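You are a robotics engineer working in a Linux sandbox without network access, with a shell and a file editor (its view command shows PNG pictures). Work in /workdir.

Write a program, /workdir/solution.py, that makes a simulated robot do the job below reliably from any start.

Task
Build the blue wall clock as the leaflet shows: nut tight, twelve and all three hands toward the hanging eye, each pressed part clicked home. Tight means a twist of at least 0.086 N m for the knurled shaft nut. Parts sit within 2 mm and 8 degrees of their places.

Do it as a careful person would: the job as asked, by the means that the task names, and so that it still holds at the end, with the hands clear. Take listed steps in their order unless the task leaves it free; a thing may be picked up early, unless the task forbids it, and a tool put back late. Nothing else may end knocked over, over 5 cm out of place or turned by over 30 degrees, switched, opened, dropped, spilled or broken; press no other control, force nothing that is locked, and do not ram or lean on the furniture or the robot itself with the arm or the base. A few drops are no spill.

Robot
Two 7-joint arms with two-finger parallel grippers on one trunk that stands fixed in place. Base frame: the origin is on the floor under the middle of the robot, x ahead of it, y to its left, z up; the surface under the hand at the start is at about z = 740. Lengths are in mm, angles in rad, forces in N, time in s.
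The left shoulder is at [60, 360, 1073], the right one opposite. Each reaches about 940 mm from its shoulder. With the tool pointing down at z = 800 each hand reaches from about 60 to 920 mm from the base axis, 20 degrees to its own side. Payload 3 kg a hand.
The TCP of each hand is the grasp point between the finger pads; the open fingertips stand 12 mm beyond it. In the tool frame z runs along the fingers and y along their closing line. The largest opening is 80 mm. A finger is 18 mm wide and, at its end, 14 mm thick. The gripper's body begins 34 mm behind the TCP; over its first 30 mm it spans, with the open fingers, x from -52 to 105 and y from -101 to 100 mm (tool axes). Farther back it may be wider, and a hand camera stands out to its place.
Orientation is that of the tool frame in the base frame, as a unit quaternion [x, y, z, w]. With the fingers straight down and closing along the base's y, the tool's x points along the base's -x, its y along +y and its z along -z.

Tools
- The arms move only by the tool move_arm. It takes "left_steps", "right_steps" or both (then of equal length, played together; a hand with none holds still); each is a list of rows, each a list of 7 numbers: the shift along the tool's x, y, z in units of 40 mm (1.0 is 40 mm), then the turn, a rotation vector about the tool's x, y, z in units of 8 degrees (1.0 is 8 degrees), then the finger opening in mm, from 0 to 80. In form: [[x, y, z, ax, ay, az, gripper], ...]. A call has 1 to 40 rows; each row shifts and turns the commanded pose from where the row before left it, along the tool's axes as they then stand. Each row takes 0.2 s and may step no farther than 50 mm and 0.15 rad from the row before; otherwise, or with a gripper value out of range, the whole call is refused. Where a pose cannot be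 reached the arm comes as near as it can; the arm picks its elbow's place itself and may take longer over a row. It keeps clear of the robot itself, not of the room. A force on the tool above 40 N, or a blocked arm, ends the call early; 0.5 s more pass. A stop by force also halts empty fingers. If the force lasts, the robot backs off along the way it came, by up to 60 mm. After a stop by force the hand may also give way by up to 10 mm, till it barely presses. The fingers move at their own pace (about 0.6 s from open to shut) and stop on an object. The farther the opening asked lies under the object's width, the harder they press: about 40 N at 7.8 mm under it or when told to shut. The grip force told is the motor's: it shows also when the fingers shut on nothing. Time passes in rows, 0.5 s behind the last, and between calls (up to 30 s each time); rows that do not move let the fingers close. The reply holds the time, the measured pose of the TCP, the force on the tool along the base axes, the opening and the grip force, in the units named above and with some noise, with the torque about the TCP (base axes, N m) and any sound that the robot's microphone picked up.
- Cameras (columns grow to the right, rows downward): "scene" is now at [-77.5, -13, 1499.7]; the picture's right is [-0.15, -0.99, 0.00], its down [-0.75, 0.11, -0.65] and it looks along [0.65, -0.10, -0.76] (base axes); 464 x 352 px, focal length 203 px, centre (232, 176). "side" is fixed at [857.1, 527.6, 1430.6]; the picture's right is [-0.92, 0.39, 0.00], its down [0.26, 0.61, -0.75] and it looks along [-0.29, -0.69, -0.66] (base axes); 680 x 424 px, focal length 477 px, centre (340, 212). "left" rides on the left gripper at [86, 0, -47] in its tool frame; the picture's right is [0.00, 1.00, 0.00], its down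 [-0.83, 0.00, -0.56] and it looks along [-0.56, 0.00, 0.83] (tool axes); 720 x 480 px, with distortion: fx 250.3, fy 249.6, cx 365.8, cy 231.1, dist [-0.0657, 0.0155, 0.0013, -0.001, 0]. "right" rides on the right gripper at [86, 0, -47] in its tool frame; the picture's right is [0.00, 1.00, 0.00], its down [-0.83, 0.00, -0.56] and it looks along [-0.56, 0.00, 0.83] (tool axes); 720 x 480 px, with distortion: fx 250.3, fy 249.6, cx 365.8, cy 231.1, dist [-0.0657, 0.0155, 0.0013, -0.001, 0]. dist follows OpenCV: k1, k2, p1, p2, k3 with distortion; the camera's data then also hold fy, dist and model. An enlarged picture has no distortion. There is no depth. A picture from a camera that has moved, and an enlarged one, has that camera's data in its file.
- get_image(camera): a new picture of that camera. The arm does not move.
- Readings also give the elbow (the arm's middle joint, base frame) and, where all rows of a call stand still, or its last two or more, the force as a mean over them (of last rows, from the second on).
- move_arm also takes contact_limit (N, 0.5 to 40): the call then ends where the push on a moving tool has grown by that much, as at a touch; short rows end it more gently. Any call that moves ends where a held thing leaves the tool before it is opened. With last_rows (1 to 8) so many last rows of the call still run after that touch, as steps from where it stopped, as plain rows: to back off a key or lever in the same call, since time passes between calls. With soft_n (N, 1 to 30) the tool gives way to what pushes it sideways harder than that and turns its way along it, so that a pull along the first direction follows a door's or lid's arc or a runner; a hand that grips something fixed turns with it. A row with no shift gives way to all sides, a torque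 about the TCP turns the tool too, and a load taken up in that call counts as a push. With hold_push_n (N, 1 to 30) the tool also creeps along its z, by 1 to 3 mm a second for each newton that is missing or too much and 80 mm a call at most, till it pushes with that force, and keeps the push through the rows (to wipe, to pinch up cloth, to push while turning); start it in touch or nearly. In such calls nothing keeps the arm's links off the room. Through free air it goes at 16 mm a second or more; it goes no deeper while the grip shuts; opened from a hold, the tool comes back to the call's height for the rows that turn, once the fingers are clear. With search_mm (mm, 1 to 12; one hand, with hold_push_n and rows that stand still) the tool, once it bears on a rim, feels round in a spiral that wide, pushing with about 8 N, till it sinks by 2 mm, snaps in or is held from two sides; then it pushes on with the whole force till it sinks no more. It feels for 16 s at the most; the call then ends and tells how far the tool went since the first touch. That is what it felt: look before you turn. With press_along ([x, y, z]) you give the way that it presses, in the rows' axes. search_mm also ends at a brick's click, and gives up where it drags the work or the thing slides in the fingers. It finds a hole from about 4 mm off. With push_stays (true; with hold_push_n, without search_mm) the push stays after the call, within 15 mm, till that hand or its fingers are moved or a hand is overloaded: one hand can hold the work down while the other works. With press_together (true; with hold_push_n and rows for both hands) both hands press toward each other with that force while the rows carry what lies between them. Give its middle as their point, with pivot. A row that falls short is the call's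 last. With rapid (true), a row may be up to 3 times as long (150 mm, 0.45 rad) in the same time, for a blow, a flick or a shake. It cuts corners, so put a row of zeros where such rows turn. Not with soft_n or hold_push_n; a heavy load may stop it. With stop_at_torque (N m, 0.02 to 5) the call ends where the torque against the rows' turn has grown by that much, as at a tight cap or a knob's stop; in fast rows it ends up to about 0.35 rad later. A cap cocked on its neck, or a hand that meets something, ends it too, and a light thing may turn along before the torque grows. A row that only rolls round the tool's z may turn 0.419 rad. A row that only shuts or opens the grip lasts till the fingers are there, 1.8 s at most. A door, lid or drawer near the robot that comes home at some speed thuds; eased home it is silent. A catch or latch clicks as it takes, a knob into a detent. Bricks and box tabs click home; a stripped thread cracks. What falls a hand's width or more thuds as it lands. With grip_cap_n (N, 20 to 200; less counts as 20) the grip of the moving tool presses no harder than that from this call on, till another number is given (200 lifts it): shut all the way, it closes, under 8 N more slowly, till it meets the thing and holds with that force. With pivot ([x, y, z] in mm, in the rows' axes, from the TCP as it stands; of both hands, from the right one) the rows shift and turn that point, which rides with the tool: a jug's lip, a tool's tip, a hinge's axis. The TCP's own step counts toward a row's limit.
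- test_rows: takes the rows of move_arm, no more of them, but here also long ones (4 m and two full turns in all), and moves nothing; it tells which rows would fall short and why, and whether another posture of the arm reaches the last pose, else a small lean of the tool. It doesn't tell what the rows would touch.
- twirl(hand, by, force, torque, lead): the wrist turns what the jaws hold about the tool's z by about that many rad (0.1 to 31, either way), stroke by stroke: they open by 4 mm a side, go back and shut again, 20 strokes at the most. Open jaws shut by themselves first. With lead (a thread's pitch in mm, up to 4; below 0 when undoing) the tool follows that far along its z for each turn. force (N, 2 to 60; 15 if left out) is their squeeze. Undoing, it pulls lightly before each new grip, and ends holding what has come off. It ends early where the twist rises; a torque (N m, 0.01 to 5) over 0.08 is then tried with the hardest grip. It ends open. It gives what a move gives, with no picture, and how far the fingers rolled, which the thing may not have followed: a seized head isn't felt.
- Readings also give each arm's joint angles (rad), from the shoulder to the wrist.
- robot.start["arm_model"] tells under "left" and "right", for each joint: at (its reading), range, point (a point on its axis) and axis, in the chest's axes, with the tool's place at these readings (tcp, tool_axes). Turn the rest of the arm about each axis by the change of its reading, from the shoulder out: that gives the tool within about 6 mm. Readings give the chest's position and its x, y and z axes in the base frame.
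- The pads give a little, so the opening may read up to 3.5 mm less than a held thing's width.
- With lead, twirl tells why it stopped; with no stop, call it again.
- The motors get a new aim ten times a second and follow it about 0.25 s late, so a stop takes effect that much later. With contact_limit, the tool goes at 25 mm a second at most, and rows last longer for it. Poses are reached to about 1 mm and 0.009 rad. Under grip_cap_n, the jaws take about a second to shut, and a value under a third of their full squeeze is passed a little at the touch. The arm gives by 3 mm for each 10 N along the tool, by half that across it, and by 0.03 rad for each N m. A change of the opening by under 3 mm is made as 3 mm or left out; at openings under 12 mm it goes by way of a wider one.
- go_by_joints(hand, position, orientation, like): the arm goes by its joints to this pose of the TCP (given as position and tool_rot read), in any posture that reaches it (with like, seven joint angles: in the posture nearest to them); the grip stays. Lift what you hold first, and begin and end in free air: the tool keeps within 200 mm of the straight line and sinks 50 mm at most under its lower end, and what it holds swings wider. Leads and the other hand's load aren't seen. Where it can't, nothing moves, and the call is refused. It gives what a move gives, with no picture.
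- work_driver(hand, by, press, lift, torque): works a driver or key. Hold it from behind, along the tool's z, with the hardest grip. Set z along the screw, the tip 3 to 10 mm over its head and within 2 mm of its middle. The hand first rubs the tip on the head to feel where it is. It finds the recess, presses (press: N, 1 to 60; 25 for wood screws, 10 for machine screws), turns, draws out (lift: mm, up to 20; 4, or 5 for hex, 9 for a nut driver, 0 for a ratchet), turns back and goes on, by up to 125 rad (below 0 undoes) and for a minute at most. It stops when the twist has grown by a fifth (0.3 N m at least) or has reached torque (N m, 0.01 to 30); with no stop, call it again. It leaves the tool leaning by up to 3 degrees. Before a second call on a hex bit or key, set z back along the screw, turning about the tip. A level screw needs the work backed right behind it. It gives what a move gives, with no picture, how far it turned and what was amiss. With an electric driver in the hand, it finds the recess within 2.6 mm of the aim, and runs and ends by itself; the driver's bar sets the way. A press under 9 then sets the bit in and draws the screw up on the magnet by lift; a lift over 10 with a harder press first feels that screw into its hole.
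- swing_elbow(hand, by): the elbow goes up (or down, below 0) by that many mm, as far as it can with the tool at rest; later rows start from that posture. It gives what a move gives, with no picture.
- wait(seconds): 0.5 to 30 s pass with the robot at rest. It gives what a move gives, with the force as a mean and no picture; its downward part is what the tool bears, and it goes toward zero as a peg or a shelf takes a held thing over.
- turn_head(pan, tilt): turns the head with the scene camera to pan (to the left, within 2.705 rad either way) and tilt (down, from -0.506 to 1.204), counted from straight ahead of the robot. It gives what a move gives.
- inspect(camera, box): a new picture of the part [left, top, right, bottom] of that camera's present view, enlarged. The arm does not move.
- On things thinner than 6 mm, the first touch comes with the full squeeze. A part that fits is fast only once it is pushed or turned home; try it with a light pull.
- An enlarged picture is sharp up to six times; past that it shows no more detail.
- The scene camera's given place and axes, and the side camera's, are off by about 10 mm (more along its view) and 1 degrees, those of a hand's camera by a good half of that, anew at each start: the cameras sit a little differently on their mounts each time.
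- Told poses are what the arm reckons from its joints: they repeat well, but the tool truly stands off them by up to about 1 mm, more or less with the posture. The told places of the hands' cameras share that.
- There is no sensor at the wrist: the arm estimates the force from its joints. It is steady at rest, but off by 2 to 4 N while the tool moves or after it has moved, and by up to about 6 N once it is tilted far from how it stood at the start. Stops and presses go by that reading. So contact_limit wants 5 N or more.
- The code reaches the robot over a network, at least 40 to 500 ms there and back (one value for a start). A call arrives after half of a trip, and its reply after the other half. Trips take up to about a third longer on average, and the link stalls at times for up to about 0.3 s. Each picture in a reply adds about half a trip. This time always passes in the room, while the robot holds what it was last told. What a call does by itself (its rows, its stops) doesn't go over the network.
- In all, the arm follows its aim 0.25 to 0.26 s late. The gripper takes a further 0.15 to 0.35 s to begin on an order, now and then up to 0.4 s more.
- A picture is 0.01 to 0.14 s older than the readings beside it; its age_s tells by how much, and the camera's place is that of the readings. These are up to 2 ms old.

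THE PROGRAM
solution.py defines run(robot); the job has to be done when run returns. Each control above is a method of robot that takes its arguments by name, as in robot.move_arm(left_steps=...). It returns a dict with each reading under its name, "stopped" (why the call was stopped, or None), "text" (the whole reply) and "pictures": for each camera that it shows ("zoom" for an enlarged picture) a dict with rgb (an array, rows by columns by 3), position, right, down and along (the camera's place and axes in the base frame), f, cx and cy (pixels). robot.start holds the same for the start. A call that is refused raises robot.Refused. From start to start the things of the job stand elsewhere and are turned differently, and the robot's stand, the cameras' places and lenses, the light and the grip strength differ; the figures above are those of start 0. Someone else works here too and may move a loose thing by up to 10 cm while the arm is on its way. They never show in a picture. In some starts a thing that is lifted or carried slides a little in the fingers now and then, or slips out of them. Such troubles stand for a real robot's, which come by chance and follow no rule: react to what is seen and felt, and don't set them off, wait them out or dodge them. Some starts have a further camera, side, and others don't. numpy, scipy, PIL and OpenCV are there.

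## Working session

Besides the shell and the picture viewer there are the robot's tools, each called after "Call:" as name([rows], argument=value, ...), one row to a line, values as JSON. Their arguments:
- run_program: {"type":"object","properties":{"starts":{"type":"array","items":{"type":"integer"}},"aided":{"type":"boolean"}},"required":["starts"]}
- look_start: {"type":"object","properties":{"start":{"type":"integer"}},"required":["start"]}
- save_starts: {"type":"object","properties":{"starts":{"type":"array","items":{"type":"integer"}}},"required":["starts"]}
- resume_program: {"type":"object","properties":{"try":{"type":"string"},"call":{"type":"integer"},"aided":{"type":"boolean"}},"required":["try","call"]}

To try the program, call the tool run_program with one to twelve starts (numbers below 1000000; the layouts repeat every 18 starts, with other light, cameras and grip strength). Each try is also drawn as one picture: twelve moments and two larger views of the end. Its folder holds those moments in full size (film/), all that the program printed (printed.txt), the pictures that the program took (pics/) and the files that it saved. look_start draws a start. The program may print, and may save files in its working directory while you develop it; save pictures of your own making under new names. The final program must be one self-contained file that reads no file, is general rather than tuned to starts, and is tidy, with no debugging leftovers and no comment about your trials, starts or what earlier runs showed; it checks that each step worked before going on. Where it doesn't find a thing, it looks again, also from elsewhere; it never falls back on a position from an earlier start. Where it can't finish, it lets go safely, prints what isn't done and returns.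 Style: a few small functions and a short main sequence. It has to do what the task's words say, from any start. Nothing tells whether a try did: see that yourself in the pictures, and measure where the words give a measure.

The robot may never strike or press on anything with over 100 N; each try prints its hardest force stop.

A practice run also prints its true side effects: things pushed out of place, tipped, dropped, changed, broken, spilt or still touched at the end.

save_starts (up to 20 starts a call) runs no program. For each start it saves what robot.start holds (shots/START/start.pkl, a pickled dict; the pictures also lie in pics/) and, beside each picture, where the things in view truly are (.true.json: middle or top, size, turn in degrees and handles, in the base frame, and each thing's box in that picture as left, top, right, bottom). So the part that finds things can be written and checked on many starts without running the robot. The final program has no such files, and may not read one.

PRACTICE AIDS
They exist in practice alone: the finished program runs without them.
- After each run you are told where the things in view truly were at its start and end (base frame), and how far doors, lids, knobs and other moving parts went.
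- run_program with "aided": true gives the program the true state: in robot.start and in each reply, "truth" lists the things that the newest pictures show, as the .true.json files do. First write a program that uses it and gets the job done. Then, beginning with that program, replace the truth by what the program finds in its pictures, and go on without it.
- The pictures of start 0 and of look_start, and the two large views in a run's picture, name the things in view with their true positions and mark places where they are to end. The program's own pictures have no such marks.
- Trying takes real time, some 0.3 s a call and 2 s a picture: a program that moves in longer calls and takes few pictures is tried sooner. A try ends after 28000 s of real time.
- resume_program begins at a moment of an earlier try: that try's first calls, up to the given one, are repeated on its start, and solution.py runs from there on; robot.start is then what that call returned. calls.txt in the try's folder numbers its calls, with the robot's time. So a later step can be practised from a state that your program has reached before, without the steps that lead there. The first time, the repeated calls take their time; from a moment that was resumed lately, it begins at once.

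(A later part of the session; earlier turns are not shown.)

```bash
cd /workdir && wc -l src/*.py && ls
```

```text
  105 src/a_geom.py
  203 src/b_vision.py
   48 src/b_where.py
  125 src/c_models.py
  151 src/c_parts.py
  196 src/d_arm.py
  253 src/e_bench.py
  310 src/f_steps.py
  114 src/z_debug.py
 1505 total
__pycache__
at.sh
base.py
cmp2.py
dev.py
dialcal.pkl
dialmarks.pkl
dialmarks2.pkl
e1.py
ed.py
f.sh
fing.pkl
fitb.py
fitb2.py
lay.py
lg.sh
lib.py
mk.sh
mock.py
mock2.py
mock3.py
mont.py
mounts.pkl
mx.sh
old
ov.py
pics
reach.py
replay.py
runs
sh.py
shots
solution.py
src
src_019
src_020
src_021
src_022
start0
studcases.pkl
sv.py
t1.py
t10.py
t11.py
t12.py
t13.py
t14.py
t15.py
t16.py
t17.py
t18.py
t19.py
t2.py
t20.py
t21.py
t22.py
t23.py
t24.py
t25.py
t26.py
t27.py
t28.py
t28b.py
t28c.py
t29.py
t3.py
t30.py
t31.py
t32.py
t33.py
t34.py
t35.py
t36.py
t4.py
t5.py
t6.py
t7.py
t8.py
t9.py
tri.py
tri2.py
x1.py
x2.py
x3.py
x4.py
x5.py
x6.py
xh.py
y1.py
y2.py
y3.py
y4.py
y5.py
y6.py
y7.py
```

```bash
cd /workdir && cat src/a_geom.py src/b_vision.py
```

```text
"""Builds the blue wall clock as its leaflet shows.

Each part is found roughly by its colour and then exactly by fitting a model of its edges to an
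enlarged picture of a hand camera. The same fit on the fingers tells how that camera is mounted.
Lengths are in mm, angles in degrees, poses are 4 x 4 matrices. A part's own frame has z up and
y toward twelve o'clock.
"""
import collections
import contextlib
import dataclasses
import itertools
import math
import re

import cv2
import numpy as np
from scipy import ndimage
from scipy.spatial.transform import Rotation


class Trouble(Exception):
    """A step did not work."""


class Missing(Trouble):
    """A part is not where it was."""


class Stuck(Exception):
    """The job cannot go on."""


# ---------------------------------------------------------------- poses

def pose(x=0.0, y=0.0, z=0.0, yaw=0.0, pitch=0.0, roll=0.0):
    m = np.eye(4)
    m[:3, :3] = Rotation.from_euler('ZYX', [yaw, pitch, roll], degrees=True).as_matrix()
    m[:3, 3] = x, y, z
    return m


inv = np.linalg.inv
norm = np.linalg.norm


def carry(m, points):
    return np.asarray(points, float) @ m[:3, :3].T + m[:3, 3]


def wrap(angle, period=360.0):
    return (angle + period / 2) % period - period / 2


def around(limit, pitch):
    return np.arange(-round(limit / pitch), round(limit / pitch) + 1) * pitch


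def yaw_of(m):
    return math.degrees(math.atan2(-m[0, 1], m[1, 1]))


def lean_of(m):
    """How far a part leans from upright."""
    return math.degrees(math.acos(np.clip(m[2, 2], -1, 1)))


def slant_of(tool):
    """How far the fingers are from pointing down."""
    return 180 - lean_of(tool)


def angle_between(a, b):
    return math.degrees(Rotation.from_matrix(a[:3, :3].T @ b[:3, :3]).magnitude())


def level(m):
    return pose(*m[:3, 3], yaw_of(m))


def unrolled(m):
    return pose(*m[:3, 3], math.degrees(math.atan2(m[1, 0], m[0, 0])), -math.degrees(math.asin(m[2, 0])))


def raised(m, dz):
    return pose(z=dz) @ m


def leans(*angles):
    """Turns that lean a thing by these angles, in eight directions."""
    return [pose(yaw=way) @ pose(pitch=angle) @ pose(yaw=-way) for angle in angles for way in range(0, 360, 45)]


def tool_down(point, yaw):
    """The tool pose at a point with the fingers down; at yaw 0 its camera looks ahead."""
    return pose(*point, yaw, 180)


def upright(tool, point):
    """The tool turned about a point till its fingers point down."""
    turned = tool_down((0, 0, 0), yaw_of(tool))
    return pose(*point - carry(turned, carry(inv(tool), point))) @ turned


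def back(tool, distance):
    return tool @ pose(z=-distance)


# ---------------------------------------------------------------- edge models and their fit
# A model is an array with a row for each point of an edge: place, tangent, and the colour that
# the left of the tangent has more of than the right (ANY: unknown).

ANY = (0.0, 0.0, 0.0)
LIGHT = (0.58, 0.58, 0.58)
DARK = (-0.58, -0.58, -0.58)
PALE = (0.2, 0.5, 0.85)
RED = (0.75, -0.45, -0.45)
GREEN = (-0.7, 0.7, 0.0)
GOLD = (0.7, 0.45, -0.55)


def line(a, b, colour=ANY, gap=1.0):
    a, b = np.array(a, float), np.array(b, float)
    n = max(2, round(norm(b - a) / gap))
    places = a + np.outer(np.linspace(0.12, 0.88, n), b - a)
    return np.c_[places, np.tile([*(b - a) / norm(b - a), *colour], (n, 1))]


def outline(corners, z, colour=ANY, gap=1.0):
    """A level polygon, its corners counter-clockwise; the colour is that of its inside."""
    pairs = zip(corners, [*corners[1:], corners[0]])
    return np.vstack([line((*a, z), (*b, z), colour, gap) for a, b in pairs])


def circle(radius, z, colour=ANY, n=40, at=(0, 0), middle=0.0, span=360.0):
    """A level circle, or an arc about the direction middle; the colour is that of its inside."""
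    a = np.radians(middle + span * ((np.arange(n) + 0.5) / n - 0.5))
    c, s = np.cos(a), np.sin(a)
    return np.c_[at[0] + radius * c, at[1] + radius * s, np.full(n, z), -s, c, np.zeros(n),
                 np.tile(colour, (n, 1))]


def bearing(eye, at=(0, 0)):
    return math.degrees(math.atan2(eye[1] - at[1], eye[0] - at[0]))


def disc(radius, bottom, top, eye, colour, n=16):
    """The outline of an upright cylinder as seen from the eye."""
    return np.vstack([circle(radius, top, colour, n, middle=bearing(eye) + 180, span=165),
                      circle(radius, bottom, colour, n, middle=bearing(eye), span=165)])


def mirrored(edges):
    """The edges and their image across the y axis."""
    return np.vstack([edges, edges * [-1, 1, 1, 1, -1, -1, 1, 1, 1]])


def placed(m, edges):
    return np.c_[carry(m, edges[:, :3]), edges[:, 3:6] @ m[:3, :3].T, edges[:, 6:]]


class View:
    """A picture without distortion, taken from the hand at a pose of the tool."""

    def __init__(self, picture, tool, mount, opening=None):
        self.rgb = cv2.GaussianBlur(picture['rgb'].astype(np.float32), (0, 0), 0.7)
        self.f = picture['f']
        self.centre = np.array([picture['cx'], picture['cy']]) - 0.5
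        self.camera = tool @ mount
        self.eye = self.camera[:3, 3]
        self.tool, self.opening = tool, opening

    def pixels(self, points):
        q = (np.asarray(points, float) - self.eye) @ self.camera[:3, :3]
        return self.centre + self.f * q[..., :2] / np.maximum(q[..., 2:], 1.0)

    def scale(self, point):
        """Pixels to the mm at a point."""
        return self.f / max(20.0, (point - self.eye) @ self.camera[:3, 2])

    def shows(self, uv, margin=3):
        size = np.array(self.rgb.shape[1::-1])
        return ((uv > margin) & (uv < size - 1 - margin)).all(-1)

    def clear(self, points):
        """Which of the points the fingers do not hide."""
        if self.opening is None:
            return np.ones(len(points), bool)
        eye, points = carry(inv(self.tool), self.eye), carry(inv(self.tool), points)
        hidden = np.zeros(len(points), bool)
        for x in (9, 3, -3, -9):
            share = (x - eye[0]) / np.minimum(points[:, 0] - eye[0], -1e-3)
            _, y, z = (eye + share[:, None] * (points - eye)).T
            beside = np.abs(y) - self.opening / 2
            hidden |= (share < 1.01) & (z < 12.5) & (beside > -0.4) & (beside < 15.5 + (-6 - z).clip(0) * 0.8)
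        return ~hidden

    def sample(self, uv, image=None):
        flat = uv.reshape(len(uv), -1, 2).astype(np.float32)
        image = self.rgb if image is None else image
        values = cv2.remap(image, flat, None, cv2.INTER_LINEAR, borderMode=cv2.BORDER_REPLICATE)
        return values.reshape(*uv.shape[:-1], -1)

    def edges(self, model, m):
        """The edges of a model at a pose that the picture can show."""
        edges = placed(m, model(carry(inv(m), self.eye)))
        seen = self.clear(edges[:, :3]) & self.shows(self.pixels(edges[:, :3]))
        return edges[seen] if seen.mean() > 0.2 else edges

    def project(self, edges):
        """Pixels of the edge points, and the unit normals to the left of their tangents."""
        uv = self.pixels(edges[..., :3])
        along = self.pixels(edges[..., :3] + 0.05 * edges[..., 3:6]) - uv
        along /= norm(along, axis=-1, keepdims=True) + 1e-9
        return uv, along[..., ::-1] * [1, -1]

    def edge_offsets(self, edges, reach):
        """For each edge point: pixels to the picture's edge along its normal, and its strength."""
        uv, normal = self.project(edges)
        steps = np.arange(-math.ceil(reach) - 2, math.ceil(reach) + 3)
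        across = uv[:, None] + steps[:, None] * normal[:, None]
        along = normal[:, None, ::-1] * [1, -1]
        profile = sum(self.sample(across + k * along) for k in (-2, 0, 2)) / 3
        rise = contrast(profile[:, 2:] - profile[:, :-2], edges[:, None, 6:])
        before, peak, after = rise[:, :-2], rise[:, 1:-1], rise[:, 2:]
        merit = np.sqrt(peak.clip(0)) * np.exp(-0.7 * (steps[2:-2] / reach) ** 2)
        pick = np.arange(len(uv)), (merit * (peak >= before) * (peak >= after)).argmax(1)
        before, peak, after = before[pick], peak[pick], after[pick]
        fraction = 0.5 * (after - before) / np.maximum(2 * peak - before - after, 1e-3)
        strength = ((peak - 3) / 7).clip(0, 1) * (peak >= before) * (peak >= after) * self.shows(uv)
        return steps[2:-2][pick[1]] + fraction.clip(-1, 1), strength, uv, normal

    def scan(self, model, poses, step):
        """How well a model's edges lie on the picture's at each of many poses, a step apart."""
        blur = max(1.0, 0.45 * step * self.scale(poses[len(poses) // 2][:3, 3]))
        soft = cv2.GaussianBlur(self.rgb, (0, 0), blur) * blur * 2.5
        dv, du = np.gradient(soft, axis=(0, 1))
        scores = []
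        for _, group in itertools.groupby(poses, key=lambda m: m[:3, :3].round(3).tobytes()):
            group = np.array(list(group))
            middle = group[len(group) // 2]
            edges = self.edges(model, middle)
            edges = edges[::1 + len(edges) // 160]
            normal = self.project(edges)[1]
            uv = self.pixels(edges[:, :3] + (group[:, None, :3, 3] - middle[:3, 3]))
            rise = contrast(self.sample(uv, du) * normal[:, :1] + self.sample(uv, dv) * normal[:, 1:], edges[:, 6:])
            scores.append((rise / (np.abs(rise) + 25) * self.shows(uv)).mean(1))
        return np.concatenate(scores)


def contrast(change, colour):
    return np.where(colour.any(-1), (change * colour).sum(-1), 0.8 * norm(change, axis=-1))


def fit(sights, start, slack, reach=2.0):
    """Moves a pose till the models lie on the edges of their views; sights are (view, model).

    A model is a function of the camera's place in the part's frame. slack is how far the pose
    may be expected to move: x, y, z, and the turns about these. Returns the pose and the share
    of the edge points that the pictures bear out.
    """
    m, moved = start.copy(), np.zeros(6)
    prior = np.diag(1 / (np.r_[slack[:3], np.radians(slack[3:])] + 1e-5) ** 2)
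    for shrink in (1, 1, 0.6, 0.6, 0.35, 0.35, 0.2, 0, 0, 0):
        rows, errors, weights, agree = [], [], [], []
        for view, model in sights:
            edges = view.edges(model, m)
            scale = view.scale(edges[:, :3].mean(0))
            width = max(3.0, reach * shrink * scale)
            offset, strength, uv, normal = view.edge_offsets(edges, width)
            slope = np.stack([((view.pixels(edges[:, :3] + d) - uv) * normal).sum(1) * 100
                              for d in np.eye(3) / 100], 1)
            rows.append(np.c_[slope, np.cross(edges[:, :3] - m[:3, 3], slope)])
            errors.append(offset)
            weights.append(strength / (1 + (offset / (0.33 * width)) ** 2) ** 2 / (0.33 * width) ** 2)
            agree.append((strength > 0.3) & (np.abs(offset) < max(1.3, 0.12 * scale)))
        rows, errors, weights = np.vstack(rows), np.concatenate(errors), np.concatenate(weights)
        step = np.linalg.solve(rows.T * weights @ rows + prior, rows.T * weights @ errors - prior @ moved)
        moved += step
        m[:3, 3] += step[:3]
        m[:3, :3] = Rotation.from_rotvec(step[3:]).as_matrix() @ m[:3, :3]
    return m, np.concatenate(agree).mean()


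def meet(eyes, points):
    """Where the lines of sight from some eyes through some points meet."""
    across = [np.eye(3) - np.outer(ray, ray) / (ray @ ray) for ray in np.subtract(points, eyes)]
    return np.linalg.solve(sum(across), sum(a @ eye for a, eye in zip(across, eyes)))


def locate(sights, guess, within, slack, turns=(np.eye(4),), step=1.0, patience=0):
    """Searches so many mm along x, y and z around a guess, with these turns, and fits the best.

    As long as no fit is good, up to patience more turns are fitted.
    """
    shifts = np.array(list(itertools.product(*(around(limit, step) for limit in within))))
    poses = np.repeat([guess @ turn for turn in turns], len(shifts), 0)
    poses[:, :3, 3] += np.tile(shifts, (len(turns), 1))
    scores = sum(view.scan(model, poses, step) for view, model in sights)
    tried = []
    for m in poses[np.argsort(-scores)[:200]]:
        if all(norm(m[:3, 3] - t[:3, 3]) > 2.1 * step or norm(m[:3, :3] - t[:3, :3]) > 0.3 for t in tried):
            tried.append(m)
    found = [fit(sights, m, slack, 1.5 * step) for m in tried[:4]]
    each = scores.reshape(len(turns), -1).argmax(1) + np.arange(0, len(poses), len(shifts))
    for m in poses[each[np.argsort(-scores[each])[:patience]]]:
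        if max(agree for _, agree in found) < 0.75:
            found.append(fit(sights, m, slack, 1.5 * step))
    return max(found, key=lambda pair: pair[1])
```

```bash
cd /workdir && cat src/b_where.py src/c_models.py src/c_parts.py
```

```text
# ---------------------------------------------------------------- colour patches and their search
# A tint is log(red / green), log(blue / green) and the log of the brightness over the mat's.

BROWN = [(0.4, -0.28, -0.4), (0.39, -0.32, -0.05)]
BLUE = [(-0.24, 0.61, -0.07)]
BLACK = [(0.05, -0.06, -0.65), (0.05, -0.06, -0.35)]
LEAF = [(-0.5, -0.4, 0.1)]
SCARLET = [(1.2, -0.18, 0.05), (0.9, -0.22, 0.05), (0.6, -0.15, 0.4)]
WHITE = [(0.05, -0.09, 0.95)]
BRASS = [(0.24, -0.8, 0.55), (0.05, -0.65, 0.9), (0.25, -1.1, 0.4)]
SHINY = BRASS + [(0.27, -0.8, 0.1), (0.35, -0.95, -0.35), (0.02, -0.35, 1.05)]

Patch = collections.namedtuple('Patch', 'tints radius hole start end', defaults=(0, (0, 0), None))


def patch_weights(patch, points):
    """A patch is what lies within its radius of a point or line; it counts against its surroundings."""
    way = np.subtract(patch.end or patch.start, patch.start)
    share = ((points - patch.start) @ way / max(way @ way, 1e-9)).clip(0, 1)
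    distance = norm(points - patch.start - share[..., None] * way, axis=-1)
    inside = (distance >= patch.hole) & (distance <= patch.radius)
    around = (distance > patch.radius + 2) & (distance < patch.radius * 1.2 + 7) | (distance < patch.hole - 2)
    return inside / inside.sum() - around / around.sum()


def likely_poses(view, part, centre, radius):
    """Where a part's patches match the picture, within a radius of a centre and at its height: (score, pose)."""
    pitch = 1.0 if radius < 200 else 1.5
    grid = lambda half: np.dstack(np.meshgrid(*[around(half, pitch)] * 2))
    floor, window = grid(radius) + centre[:2], grid(part.size + 15)
    uv = view.pixels(np.dstack([floor, np.full(floor.shape[:2], centre[2] + part.top)]))
    logs, shown = np.log(view.sample(uv) + 6), view.shows(uv)
    grey = shown & (np.ptp(logs, axis=-1) < 0.2) & (floor[..., 0] > centre[0])
    usual = np.percentile(logs[grey], 40) if grey.any() else logs.mean()
    tints = np.dstack([logs[..., 0] - logs[..., 1], logs[..., 2] - logs[..., 1], logs.mean(-1) - usual])
    alike = lambda tint: np.exp(-(((tints - tint) / (0.2, 0.25, 0.45)) ** 2).sum(-1)) * shown
    turns = np.arange(0, 360, 10 if len(part.patches) > 1 else 360)
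    scores = 1.0
    for patch in part.patches:
        likeness = np.max([alike(tint) for tint in patch.tints], 0).astype(np.float32)
        kernels = [patch_weights(patch, window @ pose(yaw=turn)[:2, :2]) for turn in turns]
        matches = np.array([cv2.filter2D(likeness, -1, kernel) for kernel in kernels])
        scores = scores * (matches.clip(0) + 0.03) ** (1 / len(part.patches))
    best = scores.max(0)
    peaks = np.argwhere((best == ndimage.maximum_filter(best, 21)) & (best > 0.13))
    return [(best[i, j], pose(*floor[i, j], centre[2], turns[scores[:, i, j].argmax()])) for i, j in peaks]


# ---------------------------------------------------------------- the things' shapes

EYE = 85.5


def fingers(opening):
    """The edges of both fingers, in the tool's frame."""
    one = placed(pose(y=opening / 2), np.vstack([
        line((8.95, 9.43, -6), (8.75, 9.5, 9.6), DARK), line((9.2, 14.18, -6), (8.7, 14.3, 9.6), LIGHT, 2),
        line((6.9, 9, 10.83), (5.85, 0.5, 11.38), DARK), line((-8.7, 8.03, -6.37), (9, 8.03, -6.37), DARK, 1.2),
        line((-8.7, 0, -5.86), (-8.7, 8, -6.06), DARK), line((8.3, 23.58, -18), (9.8, 15.18, -6), DARK, 2)]))
    return lambda eye: np.vstack([one, one * [1, -1, 1, -1, 1, -1, 1, 1, 1]])


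def block(left, right, front, back, bottom, top, eye, colour, gap):
    """The outline of an upright box: the foot of each side that faces the eye, else its top."""
    corners = [(left, front), (right, front), (right, back), (left, back), (left, front)]
    faces = eye[1] < front, eye[0] > right, eye[1] > back, eye[0] < left
    return np.vstack([line((*a, bottom if seen else top), (*b, bottom if seen else top), colour, gap)
                      for a, b, seen in zip(corners, corners[1:], faces)])


def behind_wall(edges, eye, radius, top):
    """Leaves out the edges that a round wall hides."""
    share = ((top - edges[:, 2:3]) / (eye[2] - edges[:, 2:3])).clip(0, 1)
    return edges[norm(edges[:, :2] + share * (eye[:2] - edges[:, :2]), axis=1) < radius - 0.5]


def case_outside(eye):
    return np.vstack([circle(67.9, 23, ANY, 30, middle=bearing(eye) + 180, span=200),
                      circle(10.9, 21.5, GOLD, 20, (0, EYE), 90, 240)])


def case_edges(eye):
    ribs = [(-31.6, -28.6, -27, 27), (28.6, 31.6, -27, 27), (-27, 27, -31.6, -28.6), (-27, -9, 28.6, 31.6),
            (9, 27, 28.6, 31.6)]
    inside = np.vstack([mirrored(circle(2.13, 22, DARK, 8, (38.1, 38.15))),
                        *(block(*rib, 5.7, 11.9, eye, LIGHT, 5) for rib in ribs)])
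    return np.vstack([case_outside(eye), circle(62.2, 23, DARK, 40), behind_wall(inside, eye, 62.2, 23)])


def movement_edges(eye):
    arm = [(3.98, 0.91), (0.91, 0.91), (0.91, 3.98)]
    plus = [(20.83 + x * c - y * s, -3.81 + x * s + y * c) for c, s in ((1, 0), (0, 1), (-1, 0), (0, -1))
            for x, y in arm]
    return np.vstack([
        outline(plus, 17.5, LIGHT), outline([(-24.48, -4.49), (-18.61, -4.49), (-18.61, -1.69), (-24.48, -1.69)], 17.5, LIGHT, 0.7),
        line((-7, 16.68, 17.5), (-1, 16.68, 17.5), LIGHT), line((1, 16.68, 17.5), (7, 16.68, 17.5), LIGHT),
        line((-2.46, 20, 17.5), (-2.46, 26, 17.5), LIGHT), line((-4.44, 24, 17.5), (-4.44, 20, 17.5), LIGHT),
        circle(4, 17.5, GOLD, 10, middle=bearing(eye), span=160),
        outline([(-27.8, -10.85), (27.8, -10.85), (27.8, 27.8), (-27.8, 27.8)], 17.5, ANY, 6)])


def battery_edges(eye):
    """Its x axis runs toward the yellow plus end."""
    near = math.atan2(eye[2], eye[1])
    half = math.acos(min(1.0, 7.1 / math.hypot(eye[1], eye[2])))
    side = lambda x, a: (x, 7.1 * math.cos(near + a), 7.1 * math.sin(near + a))
    ring = lambda x, colour, seen=True: placed(pose(x, yaw=90, roll=90), circle(
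        6.95, 0, colour, 16, middle=math.degrees(near) + (0 if seen else 180), span=120))
    sleeves = (-24, 8.9, GREEN), (8.9, 23, GOLD)
    flanks = [line(side(b, -half), side(a, -half), colour, 2) for a, b, colour in sleeves]
    flanks += [line(side(a, half), side(b, half), colour, 2) for a, b, colour in sleeves]
    return np.vstack([*flanks, ring(8.9, (0.9, 0.4, -0.1)), ring(-25, ANY, eye[0] > -25), ring(23.8, ANY, eye[0] < 23.8)])


def rubber_edges(eye):
    return np.vstack([disc(10.9, 0, 1.7, eye, RED), circle(4.55, 1.7, tuple(-np.array(RED)), 10, middle=bearing(eye), span=140)])


def brass_edges(eye):
    return np.vstack([disc(9.85, 0, 1.2, eye, ANY), circle(4.6, 1.2, ANY, 10, middle=bearing(eye), span=140)])


def nut_edges(eye):
    return np.vstack([circle(8.6, 5.5, ANY, 16, middle=bearing(eye) + 180, span=150), circle(4.3, 5.5, ANY, 20)])


def dial_edges(eye):
    """Its origin lies in the face."""
    tick = outline([(-1.08, 49.33), (1.08, 49.33), (1.08, 57.13), (-1.08, 57.13)], 0, LIGHT, 2)
    ring = np.vstack([circle(5.15, 0, LIGHT, 8, (0, 51.08), -90, 220), circle(1.8, 0, DARK, 6, (0, 51.08))])
    marks = [placed(pose(yaw=30 * hour), tick if hour % 3 else ring) for hour in range(12)]
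    for x, y in ((18.7, 32), (-2.8, 37), (-21.5, 32.3), (-15.7, 32.3), (-35, 18.7)):
        marks += [line((x + 0.8, y - 2.5, 0), (x + 0.8, y + 2.5, 0), LIGHT, 1.2),
                  line((x - 0.8, y + 1.5, 0), (x - 0.8, y - 2.5, 0), LIGHT, 1.2)]
    return np.vstack([behind_wall(np.vstack(marks), eye, 63.7, 20.25), circle(62.1, 20.25, DARK, 24),
                      circle(63.7, 20.25, ANY, 12, middle=bearing(eye) + 180, span=160)])


def stud_edges(eye):
    """Its origin lies in the middle of its head."""
    radii, heights = (0.8, 1.73, 1.73, 5.5, 5.5, 4.3), (-8.05, -7.1, -2.82, -2.8, 1.62, 2.85)
    edges = np.vstack([circle(r, z, ANY, round(4 + 4 * r)) for r, z in zip(radii, heights)])
    if norm(eye[:2]) > 0.3 * abs(eye[2]):
        flanks = np.vstack([line((radii[k], 0, heights[k]), (radii[k], 0, heights[k + 1])) for k in (1, 3)])
        edges = np.vstack([edges, placed(pose(yaw=bearing(eye) + 90), mirrored(flanks))])
    rays = edges[:, None, :3] + np.outer(np.arange(0.5, 12, 0.5), eye / norm(eye))
    hidden = norm(rays[..., :2], axis=-1) < np.interp(rays[..., 2], heights, radii, 0, 0) - 0.05
    return edges[~hidden.any(1)]


def hand_edges(radius, height, bore, blade, colour):
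    """A hand with its origin 1.4 mm over its hub's foot; blade is the right half of its outline."""
    def edges(eye):
        above = eye[2] > 0
        inside = np.multiply(colour, 1 if above else -1)
        far, near, face = (-1.4, height - 1.4, -0.6) if above else (height - 1.4, -1.4, -1.4)
        half = np.vstack([line((*a, face), (*b, face), inside, 3) for a, b in zip(blade, blade[1:])])
        return np.vstack([disc(radius, far, near, eye, inside), circle(bore, near, ANY, 12 if bore else 0), mirrored(half)])

    return edges


short_edges = hand_edges(6.05, 2.75, 2.8, [(2.82, 9), (4.08, 25.1), (0, 35.1)], PALE)
long_edges = hand_edges(5.34, 2.8, 1.92, [(2.08, 9), (3.14, 37.5), (0, 52.6)], PALE)
sweep_edges = hand_edges(4.35, 3.5, 0, [(0.74, 9), (1.14, 38.2), (0, 56.8)], RED)


def bezel_edges(eye):
    lugs = np.vstack([block(a, b, -3.5, 3.5, 1.5, 13.8, eye, GOLD, 2) for a, b in ((-82.7, -68), (68, 82.7))])
    return np.vstack([circle(67.6, 12.5, GOLD, 48), circle(59.46, 13, tuple(-np.array(GOLD)), 48),
                      lugs[np.abs(lugs[:, 0]) > 69]])


# ---------------------------------------------------------------- the kit

TABLE = 740.0
FACE = 25.7

FLIP = pose(pitch=180)


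@dataclasses.dataclass(eq=False)
class Grip:
    pose: np.ndarray        # of the tool, in the part's frame
    opening: float
    width: float
    leans: tuple = (0, 45)  # it serves for a part that leans by so much
    then: object = None     # the grip with which the other hand takes the part over
    fits: bool = True       # whether the part can be built in with it
    shut: float = 0.0       # the opening asked while it holds


def grips(places, opening, width, **rest):
    """Grips at places (x, y, z, yaw of the tool), each with the hand either way round."""
    return [Grip(tool_down(place[:3], place[3] + turn), opening, width, **rest) for place in places for turn in (0, 180)]


def stud_grips():
    """A fallen stud goes from hand to hand, held by head and pin in turn."""
    by_head = grips([(0, -4.5, 9.15, 90)], 22, 8.9, leans=(0, 12))
    by_pin = [Grip(FLIP @ tool_down((0, 0, 15), 0), 14, 2.2, (150, 181), grip) for grip in by_head]
    across = [Grip(pose(pitch=-80) @ tool_down((6.5, 0, 8.5), 180), 20, 8.9, (12, 150), grip) for grip in by_pin]
    return by_head + by_pin + across


def hand_grips(hub, blade):
    """A hand that lies on its face is taken over by its blade and laid down the right way up."""
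    by_hub = grips([(0, 0, 10.6, 90)], 24, hub)
    by_blade = grips([(0, 22.5, 7.6, 90)], 20, blade, fits=False, shut=max(0.0, blade - 1.1))
    return by_hub + [Grip(FLIP @ first.pose, 24, hub, (135, 181), then) for first, then in zip(by_hub, by_blade)]


def on_wall(radius, z, angles):
    return [(*carry(pose(yaw=angle), (radius, 0, z)), angle + 90) for angle in angles]


@dataclasses.dataclass(eq=False)
class Part:
    name: str
    edges: object
    patches: list
    rest: float             # height of its origin over the table where it lies ready
    top: float              # height of its patches over its origin
    grips: list
    seat: np.ndarray        # its pose in the finished clock's case
    hover: float = 0.0      # so far over its seat it is clear of everything
    rim: float = 0.0        # no higher over its seat it has entered
    push: tuple = ()        # where on it the fingertips press it home, and their opening
    period: int = 360       # turned by so much it is the same; 0 if it is round
    margin: float = 58.0    # the room that it, or what it lies on, takes on the table
    squeeze: float = 200.0
    soft: float = 0.0       # the fingers may squash it by so much more than usual
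    tight: bool = False     # it is felt into its seat and pressed home in the fingers
    clicks: int = 1
    rolls: bool = False
    lies: tuple = tuple(leans(14))  # how else than level it may come to lie
    doubt: float = 0.0      # it may lie so much higher or lower than thought, and then also aslant
    view: View = None       # the picture that it was found in
    pose: np.ndarray = None
    source: np.ndarray = None
    stand: np.ndarray = None
    astray: bool = False    # it has fallen or been moved, and may lie among other things
    inside: bool = False
    home: bool = False
    sounds: list = dataclasses.field(default_factory=list)

    def __post_init__(self):
        self.outline = self.edges(np.array([0.0, -1.0, 300.0]))[:, :3]
        self.size = norm(self.outline[:, :2], axis=1).max()
        self.twins = [pose(yaw=angle) for angle in range(0, 360, self.period or 15)]

    def distance(self, point):
        """How far beside the part a point lies."""
        hull = cv2.convexHull(carry(self.pose, self.outline)[:, :2].astype(np.float32))
        return -cv2.pointPolygonTest(hull, (float(point[0]), float(point[1])), True)

    def ways_in(self, frame):
        """The poses in which it is right in a clock at this pose."""
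        return [frame @ self.seat @ twin for twin in self.twins[:1 if self.seat[:2, 3].any() else None]]

    def grip_at(self, m, grip):
        """The tool's pose for a grip; a small round part is taken from straight above even if it leans."""
        return m @ grip.pose if self.period else upright(m @ grip.pose, m[:3, 3])

    def fit_grips(self):
        """The grips that serve for it as it lies."""
        return [grip for grip in self.grips if grip.leans[0] <= lean_of(self.pose) < grip.leans[1]]

    def variants(self, m, eye, depth, pitch):
        """How it may lie otherwise than at a pose: higher or lower along a line of sight, or aslant."""
        ray = carry(inv(m), eye) / (eye[2] - m[2, 3])
        lies = [pose()] + [inv(m) @ level(m) @ lie for lie in (pose(), *self.lies) if self.doubt]
        return [pose(*rise * ray) @ lie for rise in around(depth, pitch) if m[2, 3] + rise > TABLE - 5 for lie in lies]

    def patience(self):
        return 3 * len(self.lies) if self.doubt > 10 else 0

    def slack(self, side=2.0):
        """How far a fit may move it: along x, y and z, and about these."""
        spread, tilt = self.doubt / 5, 5 * bool(self.doubt)
        return side + spread, side + spread, 1.5 + spread, tilt, tilt, max(tilt, 2 * bool(self.period))


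def kit():
    """The parts in the leaflet's order."""
    ring = dict(rest=19.5, period=0, clicks=0, lies=leans(18, 36))
    washer = dict(ring, top=1, squeeze=20)
    slants = [end @ pose(pitch=slant) for end in (pose(), pose(-16.1, yaw=180)) for slant in range(-30, 31, 10)]
    hand = dict(rest=21.2, top=-0.6, rim=2.4, tight=True, lies=leans(14) + [pose(roll=-3.5) @ FLIP])
    fallen = [pose(yaw=way, pitch=lean) for lean in (49, 90, 135) for way in range(0, 360, 20)] + [FLIP]
    return [
        Part('case', case_edges, [Patch(BROWN, 64)], 0, 14, grips(on_wall(65, 25, (0, -90, 180)), 18, 4.4), np.eye(4),
             margin=90),
        Part('movement', movement_edges,
             [Patch(BLACK, 27), Patch(WHITE, 4, 0, (0, 21), (0, 33)), Patch(WHITE, 3, 0, (21, -4)),
              Patch(WHITE, 2.5, 0, (-21.5, -3))], 0, 17, grips([(0, 0, 30, 0), (0, 0, 30, 90)], 24, 6.7),
             pose(z=4.3), hover=11, rim=3.5, push=((0, 0, 17.5), 13), margin=45),
        Part('battery', battery_edges, [Patch(LEAF, 6, 0, (-19, 0), (3, 0)), Patch(BRASS, 6.5, 0, (16.5, 0))], 11, 3,
             grips([(15.5, 0, 9, 0), (-15.5, 0, 9, 0)], 24, 12.9) + grips([(0, 3, 11, 90), (0, -3, 11, 90)], 62, 49),
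             pose(0, -18.2, 12.6), hover=20, rim=14.5, push=((0, -2.3, 7), 0), margin=30, rolls=True,
             lies=slants, doubt=6, astray=True),
        Part('rubber washer', rubber_edges, [Patch(SCARLET, 10.5, 4.5)], grips=grips([(0, 0, 6.5, 0)], 30, 20.7),
             seat=pose(z=21.8), hover=22, rim=9, soft=3, push=((0, 0, 1.7), 11), **washer),
        Part('dial', dial_edges, [Patch(BLUE, 62)], 14, 8,
             grips(on_wall(62.9, 21.25, [a for a in range(0, 360, 30) if a % 90]), 14, 1.2), pose(z=FACE),
             hover=19, rim=2.5, push=((0, 0, 0), 14), margin=66, clicks=0),
        Part('brass washer', brass_edges, [Patch(SHINY, 9.5, 4.5)], grips=grips([(0, 0, 7.1, 0)], 30, 18.6),
             seat=pose(z=FACE + 0.2), hover=18, rim=5.9, push=((0, 0, 1.2), 11), **washer),
        Part('nut', nut_edges, [Patch(WHITE, 8.5, 4.3)], top=5, grips=grips([(0, 0, 10, 0)], 28, 16.3),
             seat=pose(z=FACE + 0.8), hover=17.5, rim=6.3, **ring),
        *(Part(f'stud at {hour}', stud_edges, [Patch(SHINY, 4.5)], 24.15, 2.85, stud_grips(),
               pose(yaw=-30 * hour) @ pose(0, 51.05, FACE + 2.85), hover=8, rim=3.3, push=((0, -4.5, 2.85), 0), period=0,
               lies=fallen)
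          for hour in (12, 3, 6, 9)),
        Part('short hand', short_edges, [Patch(WHITE, 3.5, 0, (0, 7), (0, 28)), Patch(WHITE, 6, 2.5)],
             grips=hand_grips(10.4, 6.9), seat=pose(z=FACE + 9.2), hover=11.5, push=((0, 0, 1.1), 7.5), **hand),
        Part('long hand', long_edges, [Patch(WHITE, 2.6, 0, (0, 7), (0, 46)), Patch(WHITE, 5.3, 2)],
             grips=hand_grips(8.9, 5.1), seat=pose(z=FACE + 12.5), hover=8.5, push=((0, 0, 1.1), 5.5), **hand),
        Part('sweep hand', sweep_edges, [Patch(SCARLET, 1.3, 0, (0, 6), (0, 48)), Patch(SCARLET, 4.3)],
             grips=hand_grips(7.4, 0.6), seat=pose(z=FACE + 16.7), hover=5, push=((0, 0, 1.9), 0), **hand),
        Part('bezel', bezel_edges, [Patch(BRASS, 67, 60)], 0.5, 12, [Grip(tool_down((78.5, 0, 15), 180), 20, 7.4)],
             pose(z=FACE + 9.2), hover=15, rim=5, push=((0, 0, 13), 60), period=180, margin=84, clicks=2)]
```

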